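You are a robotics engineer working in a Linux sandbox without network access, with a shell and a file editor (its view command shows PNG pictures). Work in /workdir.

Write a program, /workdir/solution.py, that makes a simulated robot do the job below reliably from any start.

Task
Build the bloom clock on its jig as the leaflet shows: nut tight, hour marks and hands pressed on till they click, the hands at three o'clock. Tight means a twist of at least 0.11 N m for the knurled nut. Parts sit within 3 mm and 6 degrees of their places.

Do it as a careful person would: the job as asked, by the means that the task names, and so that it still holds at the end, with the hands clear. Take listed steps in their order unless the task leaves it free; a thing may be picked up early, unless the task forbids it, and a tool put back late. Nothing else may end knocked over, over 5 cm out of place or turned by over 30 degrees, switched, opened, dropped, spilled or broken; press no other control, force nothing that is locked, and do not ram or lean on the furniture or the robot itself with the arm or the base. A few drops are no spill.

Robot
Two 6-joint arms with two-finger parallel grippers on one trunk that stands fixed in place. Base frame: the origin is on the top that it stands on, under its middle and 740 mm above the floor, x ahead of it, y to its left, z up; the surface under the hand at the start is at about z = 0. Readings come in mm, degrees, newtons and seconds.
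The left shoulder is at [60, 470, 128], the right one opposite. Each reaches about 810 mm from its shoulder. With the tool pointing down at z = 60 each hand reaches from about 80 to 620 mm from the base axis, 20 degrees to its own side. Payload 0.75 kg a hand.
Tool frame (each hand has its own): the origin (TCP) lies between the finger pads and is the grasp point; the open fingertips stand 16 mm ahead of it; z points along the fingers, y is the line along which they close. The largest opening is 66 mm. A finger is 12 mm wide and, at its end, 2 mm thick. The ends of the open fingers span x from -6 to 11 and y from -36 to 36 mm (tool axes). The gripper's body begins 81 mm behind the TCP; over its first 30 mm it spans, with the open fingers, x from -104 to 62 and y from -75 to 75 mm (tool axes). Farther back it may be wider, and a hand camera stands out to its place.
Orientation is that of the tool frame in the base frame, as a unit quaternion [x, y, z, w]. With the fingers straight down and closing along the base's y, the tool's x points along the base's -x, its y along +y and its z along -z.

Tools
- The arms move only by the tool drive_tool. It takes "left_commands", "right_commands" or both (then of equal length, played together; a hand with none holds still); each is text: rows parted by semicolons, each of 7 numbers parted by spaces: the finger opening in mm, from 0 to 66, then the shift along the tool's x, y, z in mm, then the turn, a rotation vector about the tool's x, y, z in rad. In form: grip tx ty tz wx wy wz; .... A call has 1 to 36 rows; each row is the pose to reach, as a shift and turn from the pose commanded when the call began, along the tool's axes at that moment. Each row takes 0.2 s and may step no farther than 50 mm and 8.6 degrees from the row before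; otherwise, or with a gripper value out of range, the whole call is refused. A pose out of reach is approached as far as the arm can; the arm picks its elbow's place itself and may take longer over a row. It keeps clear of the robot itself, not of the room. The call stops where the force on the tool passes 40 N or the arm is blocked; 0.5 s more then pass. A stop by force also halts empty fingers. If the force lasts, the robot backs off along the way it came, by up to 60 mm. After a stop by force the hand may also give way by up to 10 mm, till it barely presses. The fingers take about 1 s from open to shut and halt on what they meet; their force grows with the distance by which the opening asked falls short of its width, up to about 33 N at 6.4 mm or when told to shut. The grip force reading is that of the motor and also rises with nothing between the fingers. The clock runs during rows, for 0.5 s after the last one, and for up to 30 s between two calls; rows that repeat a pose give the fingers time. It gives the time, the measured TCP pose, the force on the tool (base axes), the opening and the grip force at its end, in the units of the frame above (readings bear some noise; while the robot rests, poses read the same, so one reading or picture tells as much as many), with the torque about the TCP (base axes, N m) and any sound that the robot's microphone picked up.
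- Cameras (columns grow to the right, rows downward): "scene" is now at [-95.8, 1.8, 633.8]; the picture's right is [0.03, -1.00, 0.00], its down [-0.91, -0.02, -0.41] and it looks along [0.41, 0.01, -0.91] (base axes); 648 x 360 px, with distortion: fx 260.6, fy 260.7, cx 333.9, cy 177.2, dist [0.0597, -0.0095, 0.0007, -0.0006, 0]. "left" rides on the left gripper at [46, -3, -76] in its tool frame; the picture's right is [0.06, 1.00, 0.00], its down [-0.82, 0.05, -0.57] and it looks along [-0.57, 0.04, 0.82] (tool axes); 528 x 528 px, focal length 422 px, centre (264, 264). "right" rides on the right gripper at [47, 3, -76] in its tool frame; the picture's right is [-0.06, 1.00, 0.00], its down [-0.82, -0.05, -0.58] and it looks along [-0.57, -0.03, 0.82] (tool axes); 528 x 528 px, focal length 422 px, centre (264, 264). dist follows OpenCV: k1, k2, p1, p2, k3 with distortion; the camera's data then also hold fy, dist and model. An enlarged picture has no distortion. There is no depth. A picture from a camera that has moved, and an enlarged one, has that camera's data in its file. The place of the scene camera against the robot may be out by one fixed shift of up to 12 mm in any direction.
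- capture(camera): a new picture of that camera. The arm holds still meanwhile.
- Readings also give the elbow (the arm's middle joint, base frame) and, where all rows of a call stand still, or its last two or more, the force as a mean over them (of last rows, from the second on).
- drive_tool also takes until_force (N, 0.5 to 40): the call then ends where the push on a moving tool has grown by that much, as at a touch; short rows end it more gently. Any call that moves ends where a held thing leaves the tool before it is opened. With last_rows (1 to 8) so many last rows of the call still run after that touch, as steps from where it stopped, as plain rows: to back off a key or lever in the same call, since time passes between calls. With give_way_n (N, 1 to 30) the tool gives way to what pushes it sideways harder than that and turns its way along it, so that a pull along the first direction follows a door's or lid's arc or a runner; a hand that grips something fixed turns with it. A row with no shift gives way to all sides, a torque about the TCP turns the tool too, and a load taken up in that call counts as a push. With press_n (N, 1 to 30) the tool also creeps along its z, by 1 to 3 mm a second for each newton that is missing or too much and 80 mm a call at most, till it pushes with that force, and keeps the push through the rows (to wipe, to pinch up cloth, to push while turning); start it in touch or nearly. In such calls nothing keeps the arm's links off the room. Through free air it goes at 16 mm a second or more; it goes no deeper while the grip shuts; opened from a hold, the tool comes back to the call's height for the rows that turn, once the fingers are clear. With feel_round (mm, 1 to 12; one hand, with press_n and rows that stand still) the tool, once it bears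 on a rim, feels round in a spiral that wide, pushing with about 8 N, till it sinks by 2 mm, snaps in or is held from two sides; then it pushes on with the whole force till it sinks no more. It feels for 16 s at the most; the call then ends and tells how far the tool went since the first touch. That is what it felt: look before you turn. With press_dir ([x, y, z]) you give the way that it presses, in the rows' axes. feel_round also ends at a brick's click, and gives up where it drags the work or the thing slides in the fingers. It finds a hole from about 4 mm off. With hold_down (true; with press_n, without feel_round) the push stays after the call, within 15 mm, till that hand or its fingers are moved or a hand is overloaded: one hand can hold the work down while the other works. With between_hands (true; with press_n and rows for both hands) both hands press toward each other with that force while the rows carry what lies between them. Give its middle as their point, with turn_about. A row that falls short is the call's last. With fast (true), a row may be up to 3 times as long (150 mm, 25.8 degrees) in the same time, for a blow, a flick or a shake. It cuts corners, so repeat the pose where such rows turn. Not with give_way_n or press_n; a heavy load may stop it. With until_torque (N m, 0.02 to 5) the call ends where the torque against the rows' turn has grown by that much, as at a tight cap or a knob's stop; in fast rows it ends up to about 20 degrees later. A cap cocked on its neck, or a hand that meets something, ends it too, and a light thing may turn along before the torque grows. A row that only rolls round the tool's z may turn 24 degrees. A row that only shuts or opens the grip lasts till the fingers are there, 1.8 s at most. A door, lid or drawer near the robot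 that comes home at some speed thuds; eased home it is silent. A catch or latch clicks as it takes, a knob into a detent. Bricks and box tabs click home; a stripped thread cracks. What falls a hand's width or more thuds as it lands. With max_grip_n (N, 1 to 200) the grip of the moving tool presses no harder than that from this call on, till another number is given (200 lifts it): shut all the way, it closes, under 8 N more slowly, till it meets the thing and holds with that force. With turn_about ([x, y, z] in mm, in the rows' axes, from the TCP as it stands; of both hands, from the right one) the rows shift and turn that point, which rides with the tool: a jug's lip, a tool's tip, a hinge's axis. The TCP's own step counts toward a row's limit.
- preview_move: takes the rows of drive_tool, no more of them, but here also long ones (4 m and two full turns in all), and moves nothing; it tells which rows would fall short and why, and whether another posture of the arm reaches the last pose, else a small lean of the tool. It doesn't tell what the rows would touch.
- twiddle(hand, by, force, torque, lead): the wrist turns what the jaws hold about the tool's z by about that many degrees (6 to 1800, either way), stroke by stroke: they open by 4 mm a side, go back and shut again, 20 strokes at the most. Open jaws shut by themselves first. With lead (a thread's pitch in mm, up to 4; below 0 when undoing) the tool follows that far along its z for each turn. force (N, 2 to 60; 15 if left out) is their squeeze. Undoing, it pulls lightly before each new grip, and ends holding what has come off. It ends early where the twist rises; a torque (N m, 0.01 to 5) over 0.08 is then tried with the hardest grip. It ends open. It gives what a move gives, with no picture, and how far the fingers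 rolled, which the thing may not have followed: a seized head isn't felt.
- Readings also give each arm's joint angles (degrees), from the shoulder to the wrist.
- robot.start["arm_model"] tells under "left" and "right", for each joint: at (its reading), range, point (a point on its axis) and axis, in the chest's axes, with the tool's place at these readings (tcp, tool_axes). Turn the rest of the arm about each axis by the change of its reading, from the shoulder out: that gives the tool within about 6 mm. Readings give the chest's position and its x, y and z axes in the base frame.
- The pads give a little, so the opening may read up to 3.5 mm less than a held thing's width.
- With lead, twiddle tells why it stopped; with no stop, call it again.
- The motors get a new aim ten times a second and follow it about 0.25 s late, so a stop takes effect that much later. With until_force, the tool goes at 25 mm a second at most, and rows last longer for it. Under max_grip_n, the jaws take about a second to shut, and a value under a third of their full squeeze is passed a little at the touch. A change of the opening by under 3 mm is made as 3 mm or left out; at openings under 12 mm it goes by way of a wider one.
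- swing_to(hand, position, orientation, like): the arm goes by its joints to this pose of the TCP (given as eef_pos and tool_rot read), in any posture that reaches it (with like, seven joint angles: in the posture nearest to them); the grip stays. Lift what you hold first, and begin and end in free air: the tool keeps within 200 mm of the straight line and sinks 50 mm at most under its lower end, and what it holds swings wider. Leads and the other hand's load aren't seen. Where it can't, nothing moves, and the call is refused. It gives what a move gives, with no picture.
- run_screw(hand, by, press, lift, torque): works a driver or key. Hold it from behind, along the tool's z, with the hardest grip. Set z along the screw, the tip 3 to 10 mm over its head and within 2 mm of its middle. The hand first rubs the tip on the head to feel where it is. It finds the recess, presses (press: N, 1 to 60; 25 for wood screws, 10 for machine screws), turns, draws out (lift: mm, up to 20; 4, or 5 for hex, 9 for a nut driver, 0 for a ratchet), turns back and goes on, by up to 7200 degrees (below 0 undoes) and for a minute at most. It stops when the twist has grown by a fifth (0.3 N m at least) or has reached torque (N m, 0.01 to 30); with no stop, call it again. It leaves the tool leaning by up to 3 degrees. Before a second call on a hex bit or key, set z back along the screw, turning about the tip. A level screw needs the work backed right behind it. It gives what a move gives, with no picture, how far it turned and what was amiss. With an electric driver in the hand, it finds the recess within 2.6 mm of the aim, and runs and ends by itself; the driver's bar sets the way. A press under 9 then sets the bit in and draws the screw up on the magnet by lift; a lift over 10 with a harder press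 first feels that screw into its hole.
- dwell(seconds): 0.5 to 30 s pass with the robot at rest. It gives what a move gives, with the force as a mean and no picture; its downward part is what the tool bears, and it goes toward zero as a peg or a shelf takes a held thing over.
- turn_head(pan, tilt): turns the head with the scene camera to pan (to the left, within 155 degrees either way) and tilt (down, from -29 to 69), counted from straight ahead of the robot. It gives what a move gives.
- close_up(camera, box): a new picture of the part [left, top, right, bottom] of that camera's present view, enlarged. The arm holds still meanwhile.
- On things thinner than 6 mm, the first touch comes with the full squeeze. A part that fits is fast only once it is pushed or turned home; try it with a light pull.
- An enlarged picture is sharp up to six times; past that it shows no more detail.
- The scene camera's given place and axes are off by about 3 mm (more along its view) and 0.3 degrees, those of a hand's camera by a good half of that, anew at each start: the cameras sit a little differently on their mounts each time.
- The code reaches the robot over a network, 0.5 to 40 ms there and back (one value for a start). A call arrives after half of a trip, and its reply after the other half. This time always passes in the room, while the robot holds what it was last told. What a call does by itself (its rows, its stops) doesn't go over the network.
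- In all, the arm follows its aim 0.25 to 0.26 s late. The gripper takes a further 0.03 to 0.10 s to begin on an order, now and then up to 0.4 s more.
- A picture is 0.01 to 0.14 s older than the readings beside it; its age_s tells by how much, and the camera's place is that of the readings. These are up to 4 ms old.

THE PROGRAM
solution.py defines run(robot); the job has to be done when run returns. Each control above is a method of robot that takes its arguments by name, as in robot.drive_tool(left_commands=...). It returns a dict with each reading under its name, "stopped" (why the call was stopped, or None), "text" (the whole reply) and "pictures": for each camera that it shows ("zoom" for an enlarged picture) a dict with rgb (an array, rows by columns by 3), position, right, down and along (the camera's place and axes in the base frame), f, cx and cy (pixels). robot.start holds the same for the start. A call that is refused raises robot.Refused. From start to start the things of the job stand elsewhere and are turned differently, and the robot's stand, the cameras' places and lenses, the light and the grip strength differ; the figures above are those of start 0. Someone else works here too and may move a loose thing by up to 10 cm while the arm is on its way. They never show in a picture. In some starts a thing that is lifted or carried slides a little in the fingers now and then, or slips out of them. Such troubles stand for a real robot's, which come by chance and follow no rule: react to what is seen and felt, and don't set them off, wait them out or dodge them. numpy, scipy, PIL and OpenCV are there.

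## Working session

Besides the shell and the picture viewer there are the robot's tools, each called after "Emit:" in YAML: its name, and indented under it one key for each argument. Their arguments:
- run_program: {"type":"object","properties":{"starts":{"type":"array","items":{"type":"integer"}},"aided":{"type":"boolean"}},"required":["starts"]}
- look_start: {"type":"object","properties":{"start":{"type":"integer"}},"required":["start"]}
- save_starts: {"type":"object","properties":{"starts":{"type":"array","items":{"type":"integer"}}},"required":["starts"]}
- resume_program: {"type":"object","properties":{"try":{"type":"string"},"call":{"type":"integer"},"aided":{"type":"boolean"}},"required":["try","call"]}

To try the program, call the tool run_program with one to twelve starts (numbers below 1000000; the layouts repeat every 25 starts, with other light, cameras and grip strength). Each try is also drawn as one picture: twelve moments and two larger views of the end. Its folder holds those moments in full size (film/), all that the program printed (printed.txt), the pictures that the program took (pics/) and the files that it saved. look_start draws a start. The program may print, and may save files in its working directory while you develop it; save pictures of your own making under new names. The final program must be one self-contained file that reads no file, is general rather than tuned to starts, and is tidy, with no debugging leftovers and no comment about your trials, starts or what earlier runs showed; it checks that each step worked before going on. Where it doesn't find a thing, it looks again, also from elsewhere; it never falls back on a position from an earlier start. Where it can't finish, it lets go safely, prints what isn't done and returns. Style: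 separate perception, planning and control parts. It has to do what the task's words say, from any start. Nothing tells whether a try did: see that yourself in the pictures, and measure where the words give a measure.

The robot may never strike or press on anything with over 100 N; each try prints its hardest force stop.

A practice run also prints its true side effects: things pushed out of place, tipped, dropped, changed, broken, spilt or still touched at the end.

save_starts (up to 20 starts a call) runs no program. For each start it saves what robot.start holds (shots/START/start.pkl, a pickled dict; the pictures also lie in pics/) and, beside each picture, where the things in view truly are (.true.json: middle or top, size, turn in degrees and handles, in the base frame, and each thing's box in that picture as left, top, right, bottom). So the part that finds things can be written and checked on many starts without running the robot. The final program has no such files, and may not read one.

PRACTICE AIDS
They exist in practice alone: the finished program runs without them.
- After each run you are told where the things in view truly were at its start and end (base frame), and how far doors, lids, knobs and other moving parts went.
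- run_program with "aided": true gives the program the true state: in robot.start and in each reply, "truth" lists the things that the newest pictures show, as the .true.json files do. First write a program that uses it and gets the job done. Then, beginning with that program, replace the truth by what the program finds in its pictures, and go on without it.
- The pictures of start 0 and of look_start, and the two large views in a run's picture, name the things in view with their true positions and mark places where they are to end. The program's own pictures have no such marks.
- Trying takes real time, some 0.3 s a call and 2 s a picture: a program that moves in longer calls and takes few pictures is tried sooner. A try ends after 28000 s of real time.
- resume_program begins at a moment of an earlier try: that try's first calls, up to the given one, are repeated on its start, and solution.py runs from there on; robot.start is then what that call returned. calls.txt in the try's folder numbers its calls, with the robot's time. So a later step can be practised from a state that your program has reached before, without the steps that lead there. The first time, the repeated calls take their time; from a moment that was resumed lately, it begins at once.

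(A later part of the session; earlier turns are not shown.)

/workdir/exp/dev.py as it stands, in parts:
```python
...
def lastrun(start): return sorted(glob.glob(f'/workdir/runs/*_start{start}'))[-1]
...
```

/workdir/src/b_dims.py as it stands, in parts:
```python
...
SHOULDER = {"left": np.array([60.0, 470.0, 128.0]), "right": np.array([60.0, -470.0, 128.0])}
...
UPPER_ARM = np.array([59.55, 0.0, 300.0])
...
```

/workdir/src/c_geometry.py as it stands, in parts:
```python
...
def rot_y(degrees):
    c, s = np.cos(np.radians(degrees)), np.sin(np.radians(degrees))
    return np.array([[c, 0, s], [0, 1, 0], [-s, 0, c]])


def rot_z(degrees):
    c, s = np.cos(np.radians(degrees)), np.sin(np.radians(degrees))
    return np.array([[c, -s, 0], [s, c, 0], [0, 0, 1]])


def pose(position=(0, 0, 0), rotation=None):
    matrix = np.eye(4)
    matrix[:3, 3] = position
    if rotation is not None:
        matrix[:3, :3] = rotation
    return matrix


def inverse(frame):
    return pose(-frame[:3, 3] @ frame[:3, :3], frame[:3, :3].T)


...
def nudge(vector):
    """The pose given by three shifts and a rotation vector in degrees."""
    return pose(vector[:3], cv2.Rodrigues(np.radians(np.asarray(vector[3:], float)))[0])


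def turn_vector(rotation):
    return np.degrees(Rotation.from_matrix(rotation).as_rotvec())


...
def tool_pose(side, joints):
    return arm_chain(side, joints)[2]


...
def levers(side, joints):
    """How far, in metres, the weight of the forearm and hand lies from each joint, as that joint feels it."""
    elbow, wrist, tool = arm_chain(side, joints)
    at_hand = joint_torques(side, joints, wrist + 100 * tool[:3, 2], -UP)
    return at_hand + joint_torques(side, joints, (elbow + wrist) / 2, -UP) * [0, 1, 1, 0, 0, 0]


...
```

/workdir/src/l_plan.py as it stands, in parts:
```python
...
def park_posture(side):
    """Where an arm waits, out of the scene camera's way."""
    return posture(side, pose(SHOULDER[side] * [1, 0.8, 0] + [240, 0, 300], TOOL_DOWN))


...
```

Emit:
run_program:
  starts: [0,1]

```text
start 0: the program ran to its end; ended at 195 s after 131 calls; force stops 0; side effects: none; picture: runs/016_start0/film.png
truly, at the start (base frame, mm): clock movement middle [197.0, -165.0, 25.0], turned 7.0 degrees; rubber washer middle [353.0, -357.0, 23.0], turned -90.0 degrees; painted clock face middle [250.0, 177.0, 48.0], turned -124.0 degrees; knurled nut middle [252.0, -284.0, 5.0], turned -14.0 degrees; large hour mark middle [427.0, -141.0, 7.0], turned -92.0 degrees; small hour mark middle [233.0, -239.0, 7.0], turned -153.0 degrees; large hour mark middle [454.0, -228.0, 7.0], turned -1.0 degrees; small hour mark middle [317.0, -283.0, 14.0], turned -90.0 degrees; small hour mark middle [269.0, -338.0, 7.0], turned -66.0 degrees; large hour mark middle [494.0, -352.0, 7.0], turned 22.0 degrees; small hour mark middle [272.0, -184.0, 7.0], turned 124.0 degrees; small hour mark middle [353.0, -247.0, 14.0], turned -90.0 degrees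; large hour mark middle [389.0, -319.0, 14.0], turned -90.0 degrees; small hour mark middle [353.0, -283.0, 14.0], turned -90.0 degrees; small hour mark middle [466.0, -282.0, 7.0], turned -144.0 degrees; hour hand middle [148.0, -296.0, 4.0], turned 35.0 degrees
truly, at the end (base frame, mm): clock movement middle [197.0, -165.0, 25.0], turned 7.0 degrees; rubber washer middle [353.0, -357.0, 23.0], turned -90.0 degrees; painted clock face middle [250.0, 177.0, 48.0], turned -124.0 degrees; knurled nut middle [252.0, -284.0, 5.0], turned -14.0 degrees; large hour mark middle [427.0, -141.0, 7.0], turned -92.0 degrees; small hour mark middle [233.0, -239.0, 7.0], turned -153.0 degrees; large hour mark middle [454.0, -228.0, 7.0], turned -1.0 degrees; small hour mark middle [317.0, -283.0, 14.0], turned -90.0 degrees; small hour mark middle [269.0, -338.0, 7.0], turned -66.0 degrees; large hour mark middle [494.0, -352.0, 7.0], turned 22.0 degrees; small hour mark middle [272.0, -184.0, 7.0], turned 124.0 degrees; small hour mark middle [353.0, -247.0, 14.0], turned -90.0 degrees; large hour mark middle [389.0, -319.0, 14.0], turned -90.0 degrees; small hour mark middle [353.0, -283.0, 14.0], turned -90.0 degrees; hour hand middle [148.0, -296.0, 4.0], turned 35.0 degrees; minute hand middle [218.0, -434.0, 4.0], turned -146.0 degrees
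left 13 13 0.4 [ 0.92 -0.39  0.89 -2.39  0.79 -4.52] [ 1.01  1.5   1.96 -0.2   0.04 -0.05]
right 6 there is no free way
right 13 12 0.2 [ 0.44 -0.32 -0.53  2.18 -1.42 -0.83] [ 0.36  0.95 -2.84 -0.05  0.07  0.03]
[0.23 2.99 2.16 2.41 2.66 5.49 2.6  2.47 2.07 2.23 2.09 3.06 1.33 1.7  1.88 2.33 2.37 1.97 1.87 1.79 2.07 1.69 2.1  1.84 1.95 1.69]

start 1: the program ran to its end; ended at 193 s after 130 calls; force stops 0; side effects: none; picture: runs/016_start1/film.png
truly, at the start (base frame, mm): clock movement middle [36.0, -197.0, 25.0], turned -160.0 degrees; rubber washer middle [353.0, -357.0, 23.0], turned -90.0 degrees; painted clock face middle [205.0, 142.0, 48.0], turned -56.0 degrees; knurled nut middle [173.0, -243.0, 5.0], turned 27.0 degrees; large hour mark middle [447.0, -119.0, 7.0], turned -62.0 degrees; small hour mark middle [262.0, -184.0, 7.0], turned -146.0 degrees; small hour mark middle [317.0, -247.0, 14.0], turned -90.0 degrees; large hour mark middle [445.0, -179.0, 7.0], turned -120.0 degrees; small hour mark middle [317.0, -283.0, 14.0], turned -90.0 degrees; small hour mark middle [317.0, -319.0, 14.0], turned -90.0 degrees; large hour mark middle [460.0, -295.0, 7.0], turned 121.0 degrees; small hour mark middle [465.0, -82.0, 7.0], turned -26.0 degrees; small hour mark middle [455.0, -256.0, 7.0], turned 30.0 degrees; large hour mark middle [562.0, -337.0, 7.0], turned -180.0 degrees; small hour mark middle [353.0, -283.0, 14.0], turned -90.0 degrees; small hour mark middle [463.0, -350.0, 7.0], turned 152.0 degrees
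truly, at the end (base frame, mm): clock movement middle [36.0, -197.0, 25.0], turned -160.0 degrees; rubber washer middle [353.0, -357.0, 23.0], turned -90.0 degrees; painted clock face middle [205.0, 142.0, 48.0], turned -56.0 degrees; knurled nut middle [173.0, -243.0, 5.0], turned 27.0 degrees; large hour mark middle [447.0, -119.0, 7.0], turned -62.0 degrees; small hour mark middle [262.0, -184.0, 7.0], turned -146.0 degrees; small hour mark middle [317.0, -247.0, 14.0], turned -90.0 degrees; large hour mark middle [445.0, -179.0, 7.0], turned -120.0 degrees; small hour mark middle [317.0, -283.0, 14.0], turned -90.0 degrees; small hour mark middle [317.0, -319.0, 14.0], turned -90.0 degrees; large hour mark middle [460.0, -295.0, 7.0], turned 121.0 degrees; small hour mark middle [465.0, -82.0, 7.0], turned -26.0 degrees; small hour mark middle [455.0, -256.0, 7.0], turned 30.0 degrees; large hour mark middle [562.0, -337.0, 7.0], turned -180.0 degrees; small hour mark middle [353.0, -283.0, 14.0], turned -90.0 degrees; small hour mark middle [463.0, -350.0, 7.0], turned 152.0 degrees
left 13 13 0.4 [ 0.3  -0.03 -0.31 -1.09 -1.92 -0.01] [-0.11  0.13 -4.93 -0.   -0.03 -0.02]
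right 8 there is no free way
right 13 10 0.2 [ 0.09 -0.13  0.17 -1.23 -1.06 -0.36] [-0.28 -0.05  1.13  0.17  0.05  0.04]
[0.15 1.02 1.02 0.77 0.72 0.66 0.99 0.53 1.07 0.45 0.65 0.59 0.67 1.95 0.43 0.54 0.67 0.62 0.87 0.47 0.49 0.85 0.47 0.63]
```

Emit:
run_program:
  starts: [3,4,6,8,9,11,12,15]

```text
start 3: the program ran to its end; ended at 199 s after 135 calls; force stops 0; side effects: none; picture: runs/017_start3/film.png
truly, at the start (base frame, mm): clock movement middle [188.0, -145.0, 25.0], turned -64.0 degrees; rubber washer middle [403.0, -357.0, 23.0], turned -90.0 degrees; painted clock face middle [311.0, 137.0, 48.0], turned -78.0 degrees; knurled nut middle [170.0, -266.0, 5.0], turned 155.0 degrees; large hour mark middle [484.0, -268.0, 7.0], turned -4.0 degrees; small hour mark middle [367.0, -247.0, 14.0], turned -90.0 degrees; large hour mark middle [439.0, -247.0, 14.0], turned -90.0 degrees; small hour mark middle [289.0, -257.0, 7.0], turned -180.0 degrees; large hour mark middle [485.0, -361.0, 7.0], turned 96.0 degrees; large hour mark middle [439.0, -319.0, 14.0], turned -90.0 degrees; small hour mark middle [320.0, -194.0, 7.0], turned 43.0 degrees; small hour mark middle [403.0, -319.0, 14.0], turned -90.0 degrees; hour hand middle [211.0, -318.0, 4.0], turned -35.0 degrees; minute hand middle [232.0, -512.0, 4.0], turned -26.0 degrees; oak frame strip middle [362.0, 463.0, 11.0], turned -179.0 degrees; oak frame strip middle [358.0, 515.0, 11.0], turned 0.0 degrees
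truly, at the end (base frame, mm): clock movement middle [188.0, -145.0, 25.0], turned -64.0 degrees; rubber washer middle [403.0, -357.0, 23.0], turned -90.0 degrees; painted clock face middle [311.0, 137.0, 48.0], turned -78.0 degrees; knurled nut middle [170.0, -266.0, 5.0], turned 155.0 degrees; large hour mark middle [484.0, -268.0, 7.0], turned -4.0 degrees; small hour mark middle [367.0, -247.0, 14.0], turned -90.0 degrees; large hour mark middle [439.0, -247.0, 14.0], turned -90.0 degrees; small hour mark middle [289.0, -257.0, 7.0], turned -180.0 degrees; large hour mark middle [485.0, -361.0, 7.0], turned 96.0 degrees; small hour mark middle [403.0, -247.0, 14.0], turned -90.0 degrees; large hour mark middle [439.0, -319.0, 14.0], turned -90.0 degrees; small hour mark middle [320.0, -194.0, 7.0], turned 43.0 degrees; small hour mark middle [403.0, -319.0, 14.0], turned -90.0 degrees; hour hand middle [211.0, -318.0, 4.0], turned -35.0 degrees; minute hand middle [232.0, -512.0, 4.0], turned -26.0 degrees; oak frame strip middle [362.0, 359.0, 11.0], turned -180.0 degrees
left 13 13 0.4 [-0.38 -0.33  0.12  0.54 -1.79  3.46] [ 0.09 -1.    1.94 -0.13 -0.06  0.  ]
right 13 13 0.2 [-1.69 -0.36  0.09  3.47  0.68  0.57] [-0.07  1.38  0.26 -0.05 -0.03 -0.01]
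[0.11 0.92 1.4  0.99 0.94 1.15 0.83 0.83 2.06 0.65 1.34 1.   0.74 0.51 0.8  0.57 1.3  0.91 1.33 0.55 1.22 0.66 0.87 0.58 0.94 1.84 0.56]

start 4: the program ran to its end; ended at 196 s after 134 calls; force stops 0; side effects: none; picture: runs/017_start4/film.png
truly, at the start (base frame, mm): clock movement middle [434.0, -3.0, 25.0], turned -58.0 degrees; rubber washer middle [392.0, -377.0, 23.0], turned -99.0 degrees; painted clock face middle [362.0, 171.0, 48.0], turned -94.0 degrees; knurled nut middle [188.0, -179.0, 5.0], turned -18.0 degrees; large hour mark middle [417.0, -175.0, 7.0], turned -107.0 degrees; small hour mark middle [233.0, -129.0, 7.0], turned -157.0 degrees; small hour mark middle [313.0, -171.0, 6.0], turned 9.0 degrees; large hour mark middle [444.0, -274.0, 14.0], turned -99.0 degrees; small hour mark middle [273.0, -236.0, 7.0], turned 1.0 degrees; small hour mark middle [362.0, -334.0, 14.0], turned -99.0 degrees; large hour mark middle [438.0, -309.0, 14.0], turned -99.0 degrees; small hour mark middle [186.0, -116.0, 7.0], turned 118.0 degrees; small hour mark middle [408.0, -268.0, 14.0], turned -99.0 degrees; large hour mark middle [433.0, -345.0, 14.0], turned -99.0 degrees; small hour mark middle [301.0, -294.0, 7.0], turned -27.0 degrees; small hour mark middle [185.0, -218.0, 7.0], turned 64.0 degrees
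truly, at the end (base frame, mm): clock movement middle [434.0, -3.0, 25.0], turned -58.0 degrees; rubber washer middle [392.0, -377.0, 23.0], turned -99.0 degrees; painted clock face middle [362.0, 171.0, 48.0], turned -94.0 degrees; knurled nut middle [188.0, -179.0, 5.0], turned -18.0 degrees; large hour mark middle [417.0, -175.0, 7.0], turned -107.0 degrees; small hour mark middle [233.0, -129.0, 7.0], turned -157.0 degrees; small hour mark middle [313.0, -171.0, 6.0], turned 9.0 degrees; large hour mark middle [444.0, -274.0, 14.0], turned -99.0 degrees; small hour mark middle [273.0, -236.0, 7.0], turned 1.0 degrees; small hour mark middle [362.0, -334.0, 14.0], turned -99.0 degrees; large hour mark middle [438.0, -309.0, 14.0], turned -99.0 degrees; small hour mark middle [186.0, -116.0, 7.0], turned 118.0 degrees; small hour mark middle [408.0, -268.0, 14.0], turned -99.0 degrees; large hour mark middle [433.0, -345.0, 14.0], turned -99.0 degrees; small hour mark middle [301.0, -294.0, 7.0], turned -27.0 degrees; small hour mark middle [185.0, -218.0, 7.0], turned 64.0 degrees
left 13 13 0.4 [-1.12 -0.36 -0.39  2.97 -2.84 -2.04] [-0.6  -2.04  6.18  0.06  0.   -0.01]
right 13 13 0.2 [-2.27 -0.6  -0.12  3.8   1.86  1.06] [-0.11 -0.4  -1.05  0.19 -0.11 -0.06]
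[0.47 0.88 0.87 2.17 2.03 3.51 1.2  2.26 1.19 1.48 1.59 1.16 1.13 1.9  1.56 1.12 1.65 2.01 1.5  2.09 0.75 1.49 1.49 1.34 1.85 1.25 2.12]

start 6: the program ran to its end; ended at 204 s after 136 calls; force stops 0; side effects: none; picture: runs/017_start6/film.png
truly, at the start (base frame, mm): clock movement middle [183.0, -356.0, 25.0], turned -70.0 degrees; rubber washer middle [403.0, -407.0, 23.0], turned -90.0 degrees; painted clock face middle [403.0, 158.0, 48.0], turned -77.0 degrees; knurled nut middle [240.0, -239.0, 5.0], turned -91.0 degrees; large hour mark middle [503.0, -145.0, 7.0], turned 57.0 degrees; small hour mark middle [253.0, -192.0, 7.0], turned 171.0 degrees; small hour mark middle [309.0, -236.0, 7.0], turned -80.0 degrees; large hour mark middle [439.0, -297.0, 14.0], turned -90.0 degrees; small hour mark middle [335.0, -316.0, 6.0], turned 91.0 degrees; small hour mark middle [367.0, -369.0, 14.0], turned -90.0 degrees; large hour mark middle [512.0, -289.0, 7.0], turned -76.0 degrees; small hour mark middle [437.0, -260.0, 14.0], turned -164.0 degrees; large hour mark middle [544.0, -376.0, 7.0], turned 50.0 degrees; small hour mark middle [403.0, -333.0, 14.0], turned -90.0 degrees; small hour mark middle [403.0, -369.0, 14.0], turned -90.0 degrees; hour hand middle [291.0, -336.0, 4.0], turned -170.0 degrees
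truly, at the end (base frame, mm): clock movement middle [183.0, -356.0, 25.0], turned -70.0 degrees; rubber washer middle [403.0, -407.0, 23.0], turned -90.0 degrees; painted clock face middle [403.0, 158.0, 48.0], turned -77.0 degrees; knurled nut middle [240.0, -239.0, 5.0], turned -91.0 degrees; large hour mark middle [503.0, -145.0, 7.0], turned 57.0 degrees; small hour mark middle [253.0, -192.0, 7.0], turned 171.0 degrees; small hour mark middle [309.0, -236.0, 7.0], turned -80.0 degrees; large hour mark middle [439.0, -297.0, 14.0], turned -90.0 degrees; small hour mark middle [335.0, -316.0, 6.0], turned 91.0 degrees; small hour mark middle [367.0, -369.0, 14.0], turned -90.0 degrees; large hour mark middle [512.0, -289.0, 7.0], turned -76.0 degrees; large hour mark middle [544.0, -376.0, 7.0], turned 50.0 degrees; small hour mark middle [403.0, -333.0, 14.0], turned -90.0 degrees; small hour mark middle [403.0, -369.0, 14.0], turned -90.0 degrees; hour hand middle [291.0, -336.0, 4.0], turned -170.0 degrees; minute hand middle [232.0, -464.0, 4.0], turned -68.0 degrees
left 13 13 0.4 [-1.66 -0.1  -0.64  5.23 -1.8   2.23] [ 0.83 -4.05  3.75 -0.33 -0.05 -0.02]
right 13 13 0.2 [-2.66 -0.4   0.16  4.74  1.6  -0.01] [ 0.08  0.22 -0.44 -0.33 -0.09 -0.06]
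[0.37 2.29 1.4  2.86 1.88 3.09 1.16 1.71 3.23 2.39 2.79 2.16 1.99 1.37 0.27 1.75 1.18 2.47 1.62 2.22 0.83 1.67 1.32 1.52 0.43 1.08 1.61]

start 8: the program ran to its end; ended at 190 s after 135 calls; force stops 0; side effects: none; picture: runs/017_start8/film.png
truly, at the start (base frame, mm): clock movement middle [143.0, -185.0, 25.0], turned -144.0 degrees; rubber washer middle [353.0, -357.0, 23.0], turned -90.0 degrees; painted clock face middle [267.0, 205.0, 48.0], turned -125.0 degrees; knurled nut middle [152.0, -262.0, 5.0], turned 68.0 degrees; large hour mark middle [377.0, -161.0, 7.0], turned 170.0 degrees; small hour mark middle [130.0, -91.0, 7.0], turned 121.0 degrees; small hour mark middle [215.0, -178.0, 7.0], turned -140.0 degrees; large hour mark middle [389.0, -247.0, 14.0], turned -90.0 degrees; small hour mark middle [284.0, -307.0, 6.0], turned 89.0 degrees; small hour mark middle [258.0, -231.0, 7.0], turned -6.0 degrees; large hour mark middle [389.0, -283.0, 14.0], turned -90.0 degrees; small hour mark middle [200.0, -119.0, 7.0], turned 111.0 degrees; small hour mark middle [353.0, -247.0, 14.0], turned -90.0 degrees; large hour mark middle [389.0, -319.0, 14.0], turned -90.0 degrees; small hour mark middle [240.0, -270.0, 7.0], turned -121.0 degrees; small hour mark middle [353.0, -319.0, 14.0], turned -90.0 degrees
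truly, at the end (base frame, mm): clock movement middle [143.0, -185.0, 25.0], turned -144.0 degrees; rubber washer middle [353.0, -357.0, 23.0], turned -90.0 degrees; painted clock face middle [267.0, 205.0, 48.0], turned -125.0 degrees; knurled nut middle [152.0, -262.0, 5.0], turned 68.0 degrees; large hour mark middle [377.0, -161.0, 7.0], turned 170.0 degrees; small hour mark middle [130.0, -91.0, 7.0], turned 121.0 degrees; small hour mark middle [215.0, -178.0, 7.0], turned -140.0 degrees; large hour mark middle [389.0, -247.0, 14.0], turned -90.0 degrees; small hour mark middle [284.0, -307.0, 6.0], turned 89.0 degrees; small hour mark middle [258.0, -231.0, 7.0], turned -6.0 degrees; large hour mark middle [389.0, -283.0, 14.0], turned -90.0 degrees; small hour mark middle [200.0, -119.0, 7.0], turned 111.0 degrees; small hour mark middle [353.0, -247.0, 14.0], turned -90.0 degrees; large hour mark middle [389.0, -319.0, 14.0], turned -90.0 degrees; small hour mark middle [240.0, -270.0, 7.0], turned -121.0 degrees; small hour mark middle [353.0, -319.0, 14.0], turned -90.0 degrees
left 13 13 0.4 [ 0.46 -0.38 -0.17 -2.53  2.55 -2.15] [-1.16 -1.64  2.5  -0.19 -0.09 -0.06]
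right 13 13 0.2 [ 1.56  0.36  0.18 -4.08  0.31 -0.91] [ 0.15 -1.78  2.42 -0.09 -0.   -0.02]
[ 0.46  1.74  3.1   3.23  2.25 11.12  2.3   1.87  1.27  0.71  0.89  1.7   2.37  2.3   0.76  1.31  1.37  0.82  1.19  0.84  1.64  1.17  0.98  1.53  1.01  1.02  1.4 ]

start 9: the program ran to its end; ended at 207 s after 137 calls; force stops 0; side effects: none; picture: runs/017_start9/film.png
truly, at the start (base frame, mm): clock movement middle [134.0, -60.0, 25.0], turned 35.0 degrees; rubber washer middle [353.0, -357.0, 23.0], turned -90.0 degrees; painted clock face middle [315.0, 171.0, 48.0], turned -77.0 degrees; knurled nut middle [135.0, -235.0, 5.0], turned -95.0 degrees; large hour mark middle [258.0, -182.0, 7.0], turned -128.0 degrees; small hour mark middle [152.0, -139.0, 7.0], turned 19.0 degrees; large hour mark middle [515.0, -250.0, 7.0], turned 154.0 degrees; large hour mark middle [465.0, -245.0, 7.0], turned -47.0 degrees; small hour mark middle [432.0, -193.0, 7.0], turned 95.0 degrees; large hour mark middle [448.0, -317.0, 7.0], turned -161.0 degrees; hour hand middle [213.0, -356.0, 4.0], turned -68.0 degrees; minute hand middle [298.0, -427.0, 4.0], turned 151.0 degrees; oak frame strip middle [312.0, 463.0, 11.0], turned -179.0 degrees; oak frame strip middle [308.0, 515.0, 11.0], turned 0.0 degrees; oak frame strip middle [308.0, 411.0, 11.0], turned -1.0 degrees; pin holder middle [353.0, -283.0, 13.0], turned -90.0 degrees
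truly, at the end (base frame, mm): clock movement middle [134.0, -60.0, 25.0], turned 35.0 degrees; rubber washer middle [353.0, -357.0, 23.0], turned -90.0 degrees; painted clock face middle [315.0, 171.0, 48.0], turned -77.0 degrees; knurled nut middle [135.0, -235.0, 5.0], turned -95.0 degrees; large hour mark middle [258.0, -182.0, 7.0], turned -128.0 degrees; small hour mark middle [152.0, -139.0, 7.0], turned 19.0 degrees; small hour mark middle [359.0, -154.0, 7.0], turned -152.0 degrees; large hour mark middle [515.0, -250.0, 7.0], turned 154.0 degrees; small hour mark middle [317.0, -283.0, 14.0], turned -90.0 degrees; small hour mark middle [317.0, -319.0, 14.0], turned -90.0 degrees; large hour mark middle [465.0, -245.0, 7.0], turned -47.0 degrees; small hour mark middle [353.0, -211.0, 14.0], turned -90.0 degrees; small hour mark middle [432.0, -193.0, 7.0], turned 95.0 degrees; large hour mark middle [448.0, -317.0, 7.0], turned -161.0 degrees; small hour mark middle [353.0, -283.0, 14.0], turned -90.0 degrees; small hour mark middle [353.0, -319.0, 14.0], turned -90.0 degrees
left 13 13 0.4 [-0.09 -0.04 -0.34  0.57  0.26 -0.8 ] [-0.47  1.28  3.09 -0.32 -0.03 -0.02]
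right 13 13 0.2 [ 0.22  0.26 -0.07  1.13 -3.54 -0.68] [-0.18 -1.5  -1.92  0.08 -0.07 -0.06]
[0.29 1.38 0.64 1.32 0.59 0.91 0.89 0.56 0.77 0.72 0.38 1.19 1.22 1.39 0.53 1.08 1.5  1.15 0.72 0.88 0.75 0.7  1.95 1.62 1.53 0.87 1.47]

start 11: the program ran to its end; ended at 223 s after 135 calls; force stops 0; side effects: none; picture: runs/017_start11/film.png
truly, at the start (base frame, mm): clock movement middle [124.0, -144.0, 25.0], turned -80.0 degrees; rubber washer middle [403.0, -407.0, 23.0], turned -90.0 degrees; painted clock face middle [347.0, 73.0, 48.0], turned -56.0 degrees; knurled nut middle [276.0, -393.0, 5.0], turned -155.0 degrees; large hour mark middle [439.0, -261.0, 14.0], turned -90.0 degrees; small hour mark middle [367.0, -261.0, 14.0], turned -90.0 degrees; small hour mark middle [367.0, -297.0, 14.0], turned -90.0 degrees; large hour mark middle [439.0, -297.0, 14.0], turned -90.0 degrees; small hour mark middle [367.0, -333.0, 14.0], turned -90.0 degrees; small hour mark middle [209.0, -306.0, 7.0], turned -175.0 degrees; large hour mark middle [484.0, -354.0, 7.0], turned 129.0 degrees; small hour mark middle [403.0, -297.0, 14.0], turned -90.0 degrees; large hour mark middle [342.0, -520.0, 7.0], turned -109.0 degrees; small hour mark middle [227.0, -351.0, 7.0], turned 136.0 degrees; small hour mark middle [312.0, -349.0, 7.0], turned 35.0 degrees; hour hand middle [143.0, -323.0, 4.0], turned 159.0 degrees
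truly, at the end (base frame, mm): clock movement middle [124.0, -144.0, 25.0], turned -80.0 degrees; rubber washer middle [403.0, -407.0, 23.0], turned -90.0 degrees; painted clock face middle [347.0, 73.0, 48.0], turned -56.0 degrees; knurled nut middle [276.0, -393.0, 5.0], turned -155.0 degrees; large hour mark middle [439.0, -261.0, 14.0], turned -90.0 degrees; small hour mark middle [367.0, -261.0, 14.0], turned -90.0 degrees; small hour mark middle [367.0, -297.0, 14.0], turned -90.0 degrees; large hour mark middle [439.0, -297.0, 14.0], turned -90.0 degrees; small hour mark middle [367.0, -333.0, 14.0], turned -90.0 degrees; small hour mark middle [209.0, -306.0, 7.0], turned -175.0 degrees; large hour mark middle [484.0, -354.0, 7.0], turned 129.0 degrees; small hour mark middle [485.0, -212.0, 7.0], turned 135.0 degrees; small hour mark middle [403.0, -297.0, 14.0], turned -90.0 degrees; large hour mark middle [342.0, -520.0, 7.0], turned -109.0 degrees; small hour mark middle [227.0, -351.0, 7.0], turned 136.0 degrees; small hour mark middle [312.0, -349.0, 7.0], turned 35.0 degrees
left 13 13 0.3 [-0.64 -0.2  -0.05  1.76 -3.67  0.19] [ 0.69 -1.23  5.    0.01  0.07  0.04]
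right 13 13 0.3 [ 0.78  0.26 -0.21 -3.61 -1.86 -0.02] [-1.49 -1.05  3.05 -0.05 -0.05  0.  ]
[0.18 1.89 1.7  2.09 2.01 1.45 1.39 2.3  0.74 2.81 0.68 1.79 0.83 1.73 1.15 1.28 1.2  1.17 0.93 0.66 0.59 0.86 1.3  0.91 0.43 1.02 0.96]

start 12: the program ran to its end; ended at 198 s after 136 calls; force stops 0; side effects: none; picture: runs/017_start12/film.png
truly, at the start (base frame, mm): clock movement middle [103.0, -259.0, 25.0], turned 46.0 degrees; rubber washer middle [399.0, -366.0, 23.0], turned -91.0 degrees; painted clock face middle [342.0, 206.0, 48.0], turned -110.0 degrees; knurled nut middle [268.0, -253.0, 5.0], turned 82.0 degrees; large hour mark middle [454.0, -110.0, 7.0], turned 42.0 degrees; small hour mark middle [316.0, -203.0, 7.0], turned 13.0 degrees; small hour mark middle [365.0, -255.0, 14.0], turned -91.0 degrees; large hour mark middle [443.0, -166.0, 7.0], turned -73.0 degrees; small hour mark middle [364.0, -291.0, 14.0], turned -91.0 degrees; small hour mark middle [363.0, -327.0, 14.0], turned -91.0 degrees; large hour mark middle [506.0, -234.0, 7.0], turned 28.0 degrees; small hour mark middle [401.0, -256.0, 14.0], turned -91.0 degrees; large hour mark middle [538.0, -318.0, 7.0], turned -58.0 degrees; small hour mark middle [484.0, -327.0, 7.0], turned -56.0 degrees; small hour mark middle [399.0, -328.0, 14.0], turned -91.0 degrees; hour hand middle [162.0, -360.0, 4.0], turned 61.0 degrees
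truly, at the end (base frame, mm): clock movement middle [103.0, -259.0, 25.0], turned 46.0 degrees; rubber washer middle [399.0, -366.0, 23.0], turned -91.0 degrees; painted clock face middle [342.0, 206.0, 48.0], turned -110.0 degrees; knurled nut middle [268.0, -253.0, 5.0], turned 82.0 degrees; large hour mark middle [454.0, -110.0, 7.0], turned 42.0 degrees; small hour mark middle [316.0, -203.0, 7.0], turned 13.0 degrees; small hour mark middle [365.0, -255.0, 14.0], turned -91.0 degrees; large hour mark middle [443.0, -166.0, 7.0], turned -73.0 degrees; small hour mark middle [364.0, -291.0, 14.0], turned -91.0 degrees; small hour mark middle [363.0, -327.0, 14.0], turned -91.0 degrees; large hour mark middle [506.0, -234.0, 7.0], turned 28.0 degrees; small hour mark middle [402.0, -220.0, 14.0], turned -91.0 degrees; small hour mark middle [401.0, -256.0, 14.0], turned -91.0 degrees; large hour mark middle [538.0, -318.0, 7.0], turned -58.0 degrees; small hour mark middle [484.0, -327.0, 7.0], turned -56.0 degrees; small hour mark middle [399.0, -328.0, 14.0], turned -91.0 degrees
left 13 13 0.4 [ 0.01 -0.14  0.33  0.42  1.47 -2.35] [-0.46 -1.48 -1.14  0.15  0.08  0.04]
right 13 13 0.2 [-0.28 -0.06 -0.29  1.71  1.36  3.66] [-1.07 -0.53 -2.29  0.09  0.04  0.1 ]
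[0.14 0.82 0.4  0.75 2.11 1.56 0.87 0.76 0.49 0.52 0.74 0.68 1.07 0.85 0.31 1.16 0.68 0.33 0.87 0.56 0.66 0.87 0.9  0.55 0.69 0.48 0.64]

start 15: the program ran to its end; ended at 201 s after 134 calls; force stops 0; side effects: none; picture: runs/017_start15/film.png
truly, at the start (base frame, mm): clock movement middle [170.0, -348.0, 25.0], turned 155.0 degrees; rubber washer middle [353.0, -357.0, 23.0], turned -90.0 degrees; painted clock face middle [370.0, 182.0, 48.0], turned -119.0 degrees; knurled nut middle [223.0, -174.0, 5.0], turned -50.0 degrees; large hour mark middle [432.0, -138.0, 7.0], turned 24.0 degrees; small hour mark middle [285.0, -223.0, 6.0], turned 92.0 degrees; small hour mark middle [353.0, -247.0, 14.0], turned -19.0 degrees; large hour mark middle [389.0, -247.0, 14.0], turned -90.0 degrees; small hour mark middle [317.0, -283.0, 14.0], turned -90.0 degrees; small hour mark middle [317.0, -319.0, 14.0], turned -90.0 degrees; large hour mark middle [389.0, -283.0, 14.0], turned -90.0 degrees; small hour mark middle [353.0, -211.0, 14.0], turned -90.0 degrees; small hour mark middle [458.0, -182.0, 7.0], turned 152.0 degrees; large hour mark middle [367.0, -422.0, 7.0], turned -111.0 degrees; small hour mark middle [439.0, -241.0, 7.0], turned -35.0 degrees; small hour mark middle [444.0, -296.0, 7.0], turned 121.0 degrees
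truly, at the end (base frame, mm): clock movement middle [170.0, -348.0, 25.0], turned 155.0 degrees; rubber washer middle [353.0, -357.0, 23.0], turned -90.0 degrees; painted clock face middle [370.0, 182.0, 48.0], turned -119.0 degrees; knurled nut middle [223.0, -174.0, 5.0], turned -50.0 degrees; large hour mark middle [432.0, -138.0, 7.0], turned 24.0 degrees; small hour mark middle [285.0, -223.0, 6.0], turned 92.0 degrees; small hour mark middle [353.0, -247.0, 14.0], turned -19.0 degrees; large hour mark middle [389.0, -247.0, 14.0], turned -90.0 degrees; small hour mark middle [317.0, -283.0, 14.0], turned -90.0 degrees; small hour mark middle [317.0, -319.0, 14.0], turned -90.0 degrees; large hour mark middle [389.0, -283.0, 14.0], turned -90.0 degrees; small hour mark middle [353.0, -211.0, 14.0], turned -90.0 degrees; small hour mark middle [458.0, -182.0, 7.0], turned 152.0 degrees; large hour mark middle [367.0, -422.0, 7.0], turned -111.0 degrees; small hour mark middle [439.0, -241.0, 7.0], turned -35.0 degrees; hour hand middle [233.0, -288.0, 4.0], turned 96.0 degrees
left 13 13 0.4 [-0.   -0.37  0.73  0.09 -0.88  1.35] [-0.66 -0.61 -0.39 -0.   -0.08 -0.02]
right 13 13 0.2 [ 0.85  0.21 -0.46 -1.42 -1.04  4.37] [-0.22 -0.11 -0.56  0.08  0.06  0.1 ]
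[0.18 0.43 0.49 0.76 0.69 0.81 0.53 0.55 0.59 0.15 0.63 0.53 0.35 0.46 0.54 0.61 0.58 0.34 0.51 0.39 1.28 0.55 0.49 0.74 0.6  0.44 0.31]
```

```bash
cd /workdir; cat > exp/fitcal2.py <<'E'
exec(open('/workdir/exp/dev.py').read())
LOGS={s:pickle.load(open(lastrun(s)+'/log.pkl','rb')) for s in (0,1,3,4,6,8,9,11,12,15)}
def fit(s,side,extra,n,prior=3.,verbose=False):
    C=LOGS[s]['cal']; S=[x for x in C['sightings'] if x[0]==side]; face=C['faces'][0]; M=C['stated_mounts'][side]
    lv=[levers(side,x[1]) for x in S]
    def res(v):
        F=face@nudge(np.r_[v[12:14],0,0,0,v[14]]); m=M@nudge(v[6:12]); r=[]
        for (c,q,seen,_),l in zip(S,lv):
            T=extra(q+v[:6],l,v[15:],side); e=inverse(T@m)@F
            r+=[(e[:3,3]-seen[:3,3])/(0.1+0.0006*seen[2,3]),turn_vector(e[:3,:3]@seen[:3,:3].T)/.08]
        return np.r_[np.concatenate(r),v[:6]/2.5,v[6:12]/[1.6,1.6,3,.25,.25,.25],v[12:15]/2,v[15:]/prior]
    f=least_squares(res,np.r_[C['offsets'][side],C['errors'][side],np.zeros(3+n)],method='lm',max_nfev=6*(16+n))
    r=f.fun[:6*len(S)].reshape(-1,6)
    if verbose: print(np.c_[[x[1] for x in S],r].round(1))
    return np.sqrt((r**2).mean()),f.x
E
cat > tmp/t.py <<'E'
exec(open('/workdir/exp/fitcal2.py').read())
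models={'none':(lambda q,l,v,s:tool_pose(s,q),0,3),
'flex':(lambda q,l,v,s:tool_pose(s,q+np.r_[0,v]*l),5,10),
'gain':(lambda q,l,v,s:tool_pose(s,q+v*(q-[0,0,90,0,90,0])/100),6,3),
'base':(lambda q,l,v,s:pose(SHOULDER[s])@nudge(np.r_[0,0,0,v,0])@pose(-SHOULDER[s])@tool_pose(s,q),2,3),
'sin':(lambda q,l,v,s:tool_pose(s,q+v[:6]*np.sin(np.radians(q))+v[6:]*(np.cos(np.radians(q)))),12,3)}
for s in (0,4,6,8,15):
  for side in SHOULDER:
    R={k:fit(s,side,*m) for k,m in models.items()}
    print(s,side,{k:round(float(r[0]),2) for k,r in R.items()},R['flex'][1][15:])
fit(0,'left',*models['none'],verbose=True)
E
python3 tmp/t.py
```

```text
0 left {'none': 2.58, 'flex': 1.43, 'gain': 1.91, 'base': 1.51, 'sin': 1.86} [ 0.08 -0.11 -4.31 -4.71  0.  ]
0 right {'none': 1.01, 'flex': 0.95, 'gain': 0.94, 'base': 0.53, 'sin': 0.88} [-0.18 -0.23  0.04 -0.05  0.  ]
4 left {'none': 1.55, 'flex': 1.49, 'gain': 1.45, 'base': 1.53, 'sin': 1.3} [ 0.13 -0.04  0.69 -0.52  0.  ]
4 right {'none': 1.02, 'flex': 0.91, 'gain': 0.89, 'base': 0.92, 'sin': 0.77} [ 0.18  0.23 -0.5  -0.91  0.  ]
6 left {'none': 2.27, 'flex': 1.87, 'gain': 1.88, 'base': 1.99, 'sin': 1.69} [ 0.32  1.47  3.29 -0.96  0.  ]
6 right {'none': 1.51, 'flex': 1.1, 'gain': 1.16, 'base': 0.83, 'sin': 1.1} [ 0.02  0.02 -3.15 -2.11  0.  ]
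8 left {'none': 3.69, 'flex': 2.98, 'gain': 3.22, 'base': 3.65, 'sin': 2.62} [ 1.03  2.97  3.29 -4.39  0.  ]
8 right {'none': 1.14, 'flex': 1.1, 'gain': 1.11, 'base': 0.92, 'sin': 1.07} [-0.05  0.17  0.24 -1.69  0.  ]
15 left {'none': 0.56, 'flex': 0.56, 'gain': 0.52, 'base': 0.56, 'sin': 0.52} [ 0.03 -0.03  0.01  0.12  0.  ]
15 right {'none': 0.61, 'flex': 0.45, 'gain': 0.49, 'base': 0.46, 'sin': 0.43} [ 0.01 -0.26  1.01  1.6   0.  ]
[[ -57.7    2.7   75.8    0.7  117.2   -0.6    2.2   -2.6    3.    -2.3    1.1    0.8]
 [   3.9  -32.8  133.4  -49.6   73.  -151.5    2.4    1.6   -0.6    1.6    3.8    0.2]
 [  46.5    6.4   80.3  -52.8  119.5 -146.2    3.1    1.5   -0.6    0.4    5.3    1.4]
 [-121.   -22.2  127.6   42.4   76.3 -147.1   -0.8    4.1    0.8   -2.2   -3.8    0.4]
 [ -66.5  -52.2  109.5   -5.9   81.8 -111.7   -7.5   -7.4   -3.     3.8   -5.3   -2. ]
 [  -5.7  -41.6  106.1  -40.4  110.8  -46.7   -2.     2.8   -0.4    1.3   -2.9   -3. ]
 [ -76.6  -10.8  113.2   22.3   79.7   -1.9    3.    -3.6    0.7   -0.4    2.5    0.8]
 [   1.1   10.   103.8  -33.9  111.1   42.9   -0.9   -3.6   -0.4    0.5   -3.1   -0.6]
 [-112.5  -40.9  105.7   46.6  112.3   54.7    2.7    0.5   -1.     2.3    3.7    3. ]
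 [ -70.3  -35.2  139.7   34.8   44.2   81.2    0.4    2.3    1.     0.8    1.8    3.3]
 [  45.   -42.4  124.4  -25.8  111.4  120.3   -1.2    4.5   -1.3   -5.1   -0.6   -3.2]
 [ -12.5  -28.9  121.   -22.7   72.9  136.    -0.8    1.1   -0.8   -1.3    2.    -0.1]
 [ -53.5  -20.9   79.3    7.5   91.4  156.2   -2.2   -0.3    1.2    1.7   -0.4    0.2]]
```

```bash
cd /workdir; cat > tmp/t.py <<'E'
exec(open('/workdir/exp/fitcal2.py').read())
def full(q,l,v,s,tr=False):
    N=lambda a:nudge(np.r_[0,0,0,a])
    T=pose(SHOULDER[s])@N([v[0],v[1],0])@pose(rotation=rot_z(q[0]))@N([v[2],0,0])@pose(rotation=rot_y(q[1]))@pose(UPPER_ARM)@N([v[3],0,v[4]])@pose(rotation=rot_y(q[2]))@pose([0,0,300])@N([v[5],0,0])@pose(rotation=rot_z(q[3]))@N([v[6],0,0])@pose(rotation=rot_y(q[4]))@N([v[7],0,0])@pose(rotation=rot_z(q[5]))@pose([0,0,200])
    return T
def trans(q,l,v,s):
    P=pose
    return pose(SHOULDER[s]+v[:3])@pose(rotation=rot_z(q[0]))@P([v[3],v[4],0])@pose(rotation=rot_y(q[1]))@pose(UPPER_ARM+[0,0,v[5]])@pose(rotation=rot_y(q[2]))@pose([v[6],0,300+v[7]])@pose(rotation=rot_z(q[3]))@P([v[8],v[9],0])@pose(rotation=rot_y(q[4]))@P([v[10],0,0])@pose(rotation=rot_z(q[5]))@pose([0,0,200])
models={'rot':(full,8,1),'trans':(trans,11,3),
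'sin2':(lambda q,l,v,s:tool_pose(s,q+v[:6]*np.sin(2*np.radians(q))+v[6:]*(np.cos(2*np.radians(q)))),12,3),
'sign':(lambda q,l,v,s:tool_pose(s,q+np.r_[0,v]*np.tanh(l/.01)),5,3)}
for s in (0,4,6,8):
  for side in SHOULDER:
    R={k:fit(s,side,*m) for k,m in models.items()}
    print(s,side,{k:round(float(r[0]),2) for k,r in R.items()},R['rot'][1][15:],R['sign'][1][15:])
E
python3 tmp/t.py; python3 - <<'E'
import pickle,numpy as np
np.set_printoptions(precision=3,suppress=True,linewidth=200)
for s in (0,8):
    d=pickle.load(open(f'/workdir/shots/{s}/start.pkl','rb')); print(d['chest position'],d['chest axes']); print(d['arm_model']['left'])
E
```

```text
0 left {'rot': 1.37, 'trans': 2.03, 'sin2': 1.84, 'sign': 1.7} [-0.39 -0.26  0.13  0.08  0.15  0.1   0.08  0.12] [-0.11  0.54 -0.2  -0.15  0.  ]
0 right {'rot': 0.46, 'trans': 0.67, 'sin2': 0.89, 'sign': 0.99} [ 0.07  0.53 -0.03  0.08  0.01 -0.02 -0.01  0.01] [-0.13 -0.5   0.   -0.02  0.  ]
4 left {'rot': 1.46, 'trans': 1.27, 'sin2': 1.27, 'sign': 1.37} [-0.08  0.1   0.07  0.08  0.08  0.1  -0.03  0.03] [ 2.22 -0.19  0.06 -0.01  0.  ]
4 right {'rot': 0.74, 'trans': 0.87, 'sin2': 0.76, 'sign': 0.92} [ 0.09 -0.23 -0.14  0.04  0.06 -0.09 -0.01 -0.1 ] [-0.26 -0.24 -0.05 -0.06  0.  ]
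6 left {'rot': 1.72, 'trans': 1.65, 'sin2': 1.75, 'sign': 1.69} [ 0.17  0.12 -0.07  0.18  0.2   0.03  0.12  0.05] [ 2.41 -0.31  0.18 -0.01  0.  ]
6 right {'rot': 0.73, 'trans': 1.17, 'sin2': 1.13, 'sign': 1.22} [ 0.19 -0.73 -0.06  0.02 -0.07 -0.02 -0.06 -0.04] [-0.14  0.02 -0.13 -0.06  0.  ]
8 left {'rot': 3.53, 'trans': 3.21, 'sin2': 2.64, 'sign': 3.5} [-0.14  0.27  0.28  0.21  0.27  0.19 -0.02  0.24] [ 0.05 -0.08  0.08 -0.1   0.  ]
8 right {'rot': 0.75, 'trans': 1.0, 'sin2': 1.07, 'sign': 1.13} [-0.03 -0.4  -0.13  0.11 -0.05 -0.03 -0.03  0.1 ] [0.21 0.13 0.04 0.   0.  ]
[0.0, 0.1, 127.9] [[1.0, -0.0002, 0.0], [0.0002, 1.0, 0.0], [0.0, 0.0, 1.0]]
{'at': [-0.09, -3.27, 0.0, 84.6, 0.07, 99.26, -0.17], 'range': [[-175.0, 175.0], [-104.0, 70.0], [0.0, 0.0], [2.0, 178.0], [-175.0, 175.0], [-105.0, 126.0], [-175.0, 175.0]], 'point': [[60.0, 470.0, -48.0], [60.0, 470.0, 0.0], [60.0, 470.0, 0.0], [102.3, 470.1, 302.9], [300.1, 470.4, 333.1], [398.9, 470.5, 348.2], [397.8, 470.4, 243.4]], 'axis': [[0.0, 0.0, -1.0], [-0.0015, 1.0, 0.0], [0.0, 0.0, 0.0], [-0.0015, 1.0, 0.0], [-0.9886, -0.0015, -0.1507], [-0.0014, 1.0, -0.0011], [0.0103, 0.0011, 0.9999]], 'slides': [False, False, False, False, False, False, False], 'tcp': [396.9, 470.3, 148.4], 'tool_axes': [[-1.0, 0.0008, 0.0095], [0.0008, 1.0, -0.0012], [-0.0095, -0.0011, -1.0]]}
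[-0.1, 0.1, 128.1] [[1.0, -0.0002, 0.0], [0.0002, 1.0, 0.0], [0.0, 0.0, 1.0]]
{'at': [-0.11, -3.78, 0.0, 88.69, 0.07, 95.65, -0.2], 'range': [[-175.0, 175.0], [-104.0, 70.0], [0.0, 0.0], [2.0, 178.0], [-175.0, 175.0], [-105.0, 126.0], [-175.0, 175.0]], 'point': [[60.0, 470.0, -48.0], [60.0, 470.0, 0.0], [60.0, 470.0, 0.0], [99.6, 470.1, 303.3], [298.8, 470.4, 321.1], [398.4, 470.6, 330.0], [397.4, 470.5, 225.2]], 'axis': [[0.0, 0.0, -1.0], [-0.0018, 1.0, 0.0], [0.0, 0.0, 0.0], [-0.0018, 1.0, 0.0], [-0.996, -0.0018, -0.0888], [-0.0017, 1.0, -0.0013], [0.0098, 0.0013, 1.0]], 'slides': [False, False, False, False, False, False, False], 'tcp': [396.6, 470.4, 130.2], 'tool_axes': [[-1.0, 0.001, 0.009], [0.001, 1.0, -0.0013], [-0.009, -0.0013, -1.0]]}
```

```bash
cd /workdir; cat > tmp/t.py <<'E'
exec(open('/workdir/exp/fitcal2.py').read())
for s in (0,4,6,8,11):
  for side in SHOULDER:
    C=LOGS[s]['cal']; S=[x[1] for x in C['sightings'] if x[0]==side]; prev=[park_posture(side)]+S[:-1]; off=C['offsets'][side]
    def dirs(q):
        k=int(np.argmin([np.abs(q-off-x).sum() for x in S])); return np.sign(S[k]-prev[k]),k
    R={'dir':fit(s,side,lambda q,l,v,sd:tool_pose(sd,q+v*dirs(q)[0]),6,1),
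       'time':fit(s,side,lambda q,l,v,sd:tool_pose(sd,q+v*(dirs(q)[1]/6-1)),6,1),
       'all':fit(s,side,lambda q,l,v,sd:tool_pose(sd,q+v[:6]*dirs(q)[0]+np.r_[0,v[6:10],0]*l*5+np.r_[0,v[10:14],0]*np.tanh(l/.005)),14,1)}
    print(s,side,{k:round(float(r[0]),2) for k,r in R.items()},R['dir'][1][15:],R['all'][1][15:])
fit(8,'left',lambda q,l,v,s:tool_pose(s,q),0,verbose=True)
E
python3 tmp/t.py
```

```text
0 left {'dir': 2.28, 'time': 2.57, 'all': 1.32} [-0.03  0.05  0.01  0.09 -0.03 -0.01] [-0.01  0.01  0.01  0.02 -0.04 -0.01  0.   -0.19 -0.5  -0.91 -0.07  0.18 -0.08  0.01]
0 right {'dir': 0.96, 'time': 0.92, 'all': 0.82} [ 0.02 -0.02  0.    0.    0.01 -0.  ] [ 0.02 -0.04  0.01 -0.01 -0.03 -0.01 -0.01 -0.39 -0.02  0.23 -0.01 -0.01 -0.01 -0.05]
4 left {'dir': 1.51, 'time': 1.53, 'all': 1.42} [-0.02  0.    0.   -0.03  0.02  0.  ] [ 0.01  0.   -0.02  0.    0.03  0.01  0.03  0.07  0.23 -0.36  1.13 -0.06 -0.04  0.04]
4 right {'dir': 0.94, 'time': 0.99, 'all': 0.82} [ 0.01  0.02  0.01  0.02  0.   -0.02] [ 0.01  0.01 -0.    0.   -0.01 -0.02  0.03 -0.    0.2  -0.12 -0.09 -0.03 -0.09 -0.05]
6 left {'dir': 1.78, 'time': 2.22, 'all': 1.5} [-0.03  0.08  0.07 -0.1   0.09 -0.01] [-0.    0.06  0.06 -0.    0.1   0.04  0.09  0.49  0.79 -0.17  1.45 -0.22 -0.06 -0.01]
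6 right {'dir': 1.3, 'time': 1.44, 'all': 1.07} [-0.01  0.03  0.01  0.08 -0.01 -0.  ] [ 0.01  0.03  0.01  0.02  0.   -0.01 -0.01  0.08 -0.43 -0.48 -0.03 -0.02 -0.04 -0.  ]
8 left {'dir': 3.42, 'time': 3.67, 'all': 2.68} [-0.1   0.11 -0.05 -0.06  0.03  0.09] [-0.02 -0.05 -0.09  0.01 -0.11  0.02  0.19  0.76  1.13 -2.62 -0.1  -0.23 -0.1   0.28]
8 right {'dir': 1.09, 'time': 1.09, 'all': 1.02} [-0.01 -0.02  0.    0.03 -0.01  0.  ] [-0.01 -0.01  0.01  0.03 -0.01  0.   -0.01  0.06  0.04 -0.38  0.06 -0.    0.03  0.07]
11 left {'dir': 1.07, 'time': 1.67, 'all': 0.95} [-0.02  0.03  0.03 -0.17  0.02 -0.08] [-0.02 -0.    0.03 -0.14  0.03 -0.07  0.06  0.01  0.37 -0.03 -0.05  0.   -0.07 -0.01]
11 right {'dir': 0.77, 'time': 0.79, 'all': 0.73} [-0.01  0.01  0.    0.01 -0.01  0.  ] [-0.01  0.01  0.    0.01 -0.    0.    0.    0.1   0.02 -0.06  0.03 -0.05  0.03 -0.01]
[[ -52.1    2.    76.4    0.7  116.9   -0.5    2.7    2.1   -0.8    1.8   -0.3    0.4]
 [  29.6  -25.8  113.2  -47.6   95.3 -152.7   -1.     6.4    2.6   -3.2    1.1   -0.7]
 [-115.4  -21.1  128.    42.6   74.7 -149.8    3.9    2.7    2.3   -2.1    4.3    3.3]
 [ -89.6  -23.9   88.9   12.4   95.8 -118.3    3.1    1.7    1.     0.2    3.3    2.7]
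 [ -62.   -52.2  109.9   -4.7   80.4 -115.3  -16.4  -17.3   -6.7    8.7   -7.1   -1.8]
 [ -16.9  -38.5  125.9  -35.7   81.2  -47.6    3.8    2.9    1.2   -0.6    2.1    1.7]
 [ -70.7  -11.5  115.1   22.4   77.8   -4.6    2.3   -0.5    0.4    3.2    0.5    1.5]
 [-107.2  -40.8  107.1   47.1  111.    51.8    0.9    2.6    1.2   -0.9    0.4   -1. ]
 [ -64.3  -36.1  141.4   35.    42.5   78.7   -1.    -1.3   -0.1   -0.3    0.8   -0.6]
 [  18.6    2.2   90.2  -21.2  115.4   89.1    1.4   -0.6   -1.1   -1.     0.6   -0.4]
 [ -12.9  -12.2  127.2  -31.1   65.5  105.    -0.1   -2.8   -2.7   -1.1    1.     0.2]
 [  52.5  -42.7  125.6  -25.6  110.3  119.5   -4.2    0.5    2.3   -0.1    0.2   -2.5]
 [ -47.9  -21.1   80.3    7.9   89.7  153.4    1.     3.8    1.    -3.9    0.8   -0.7]]
```

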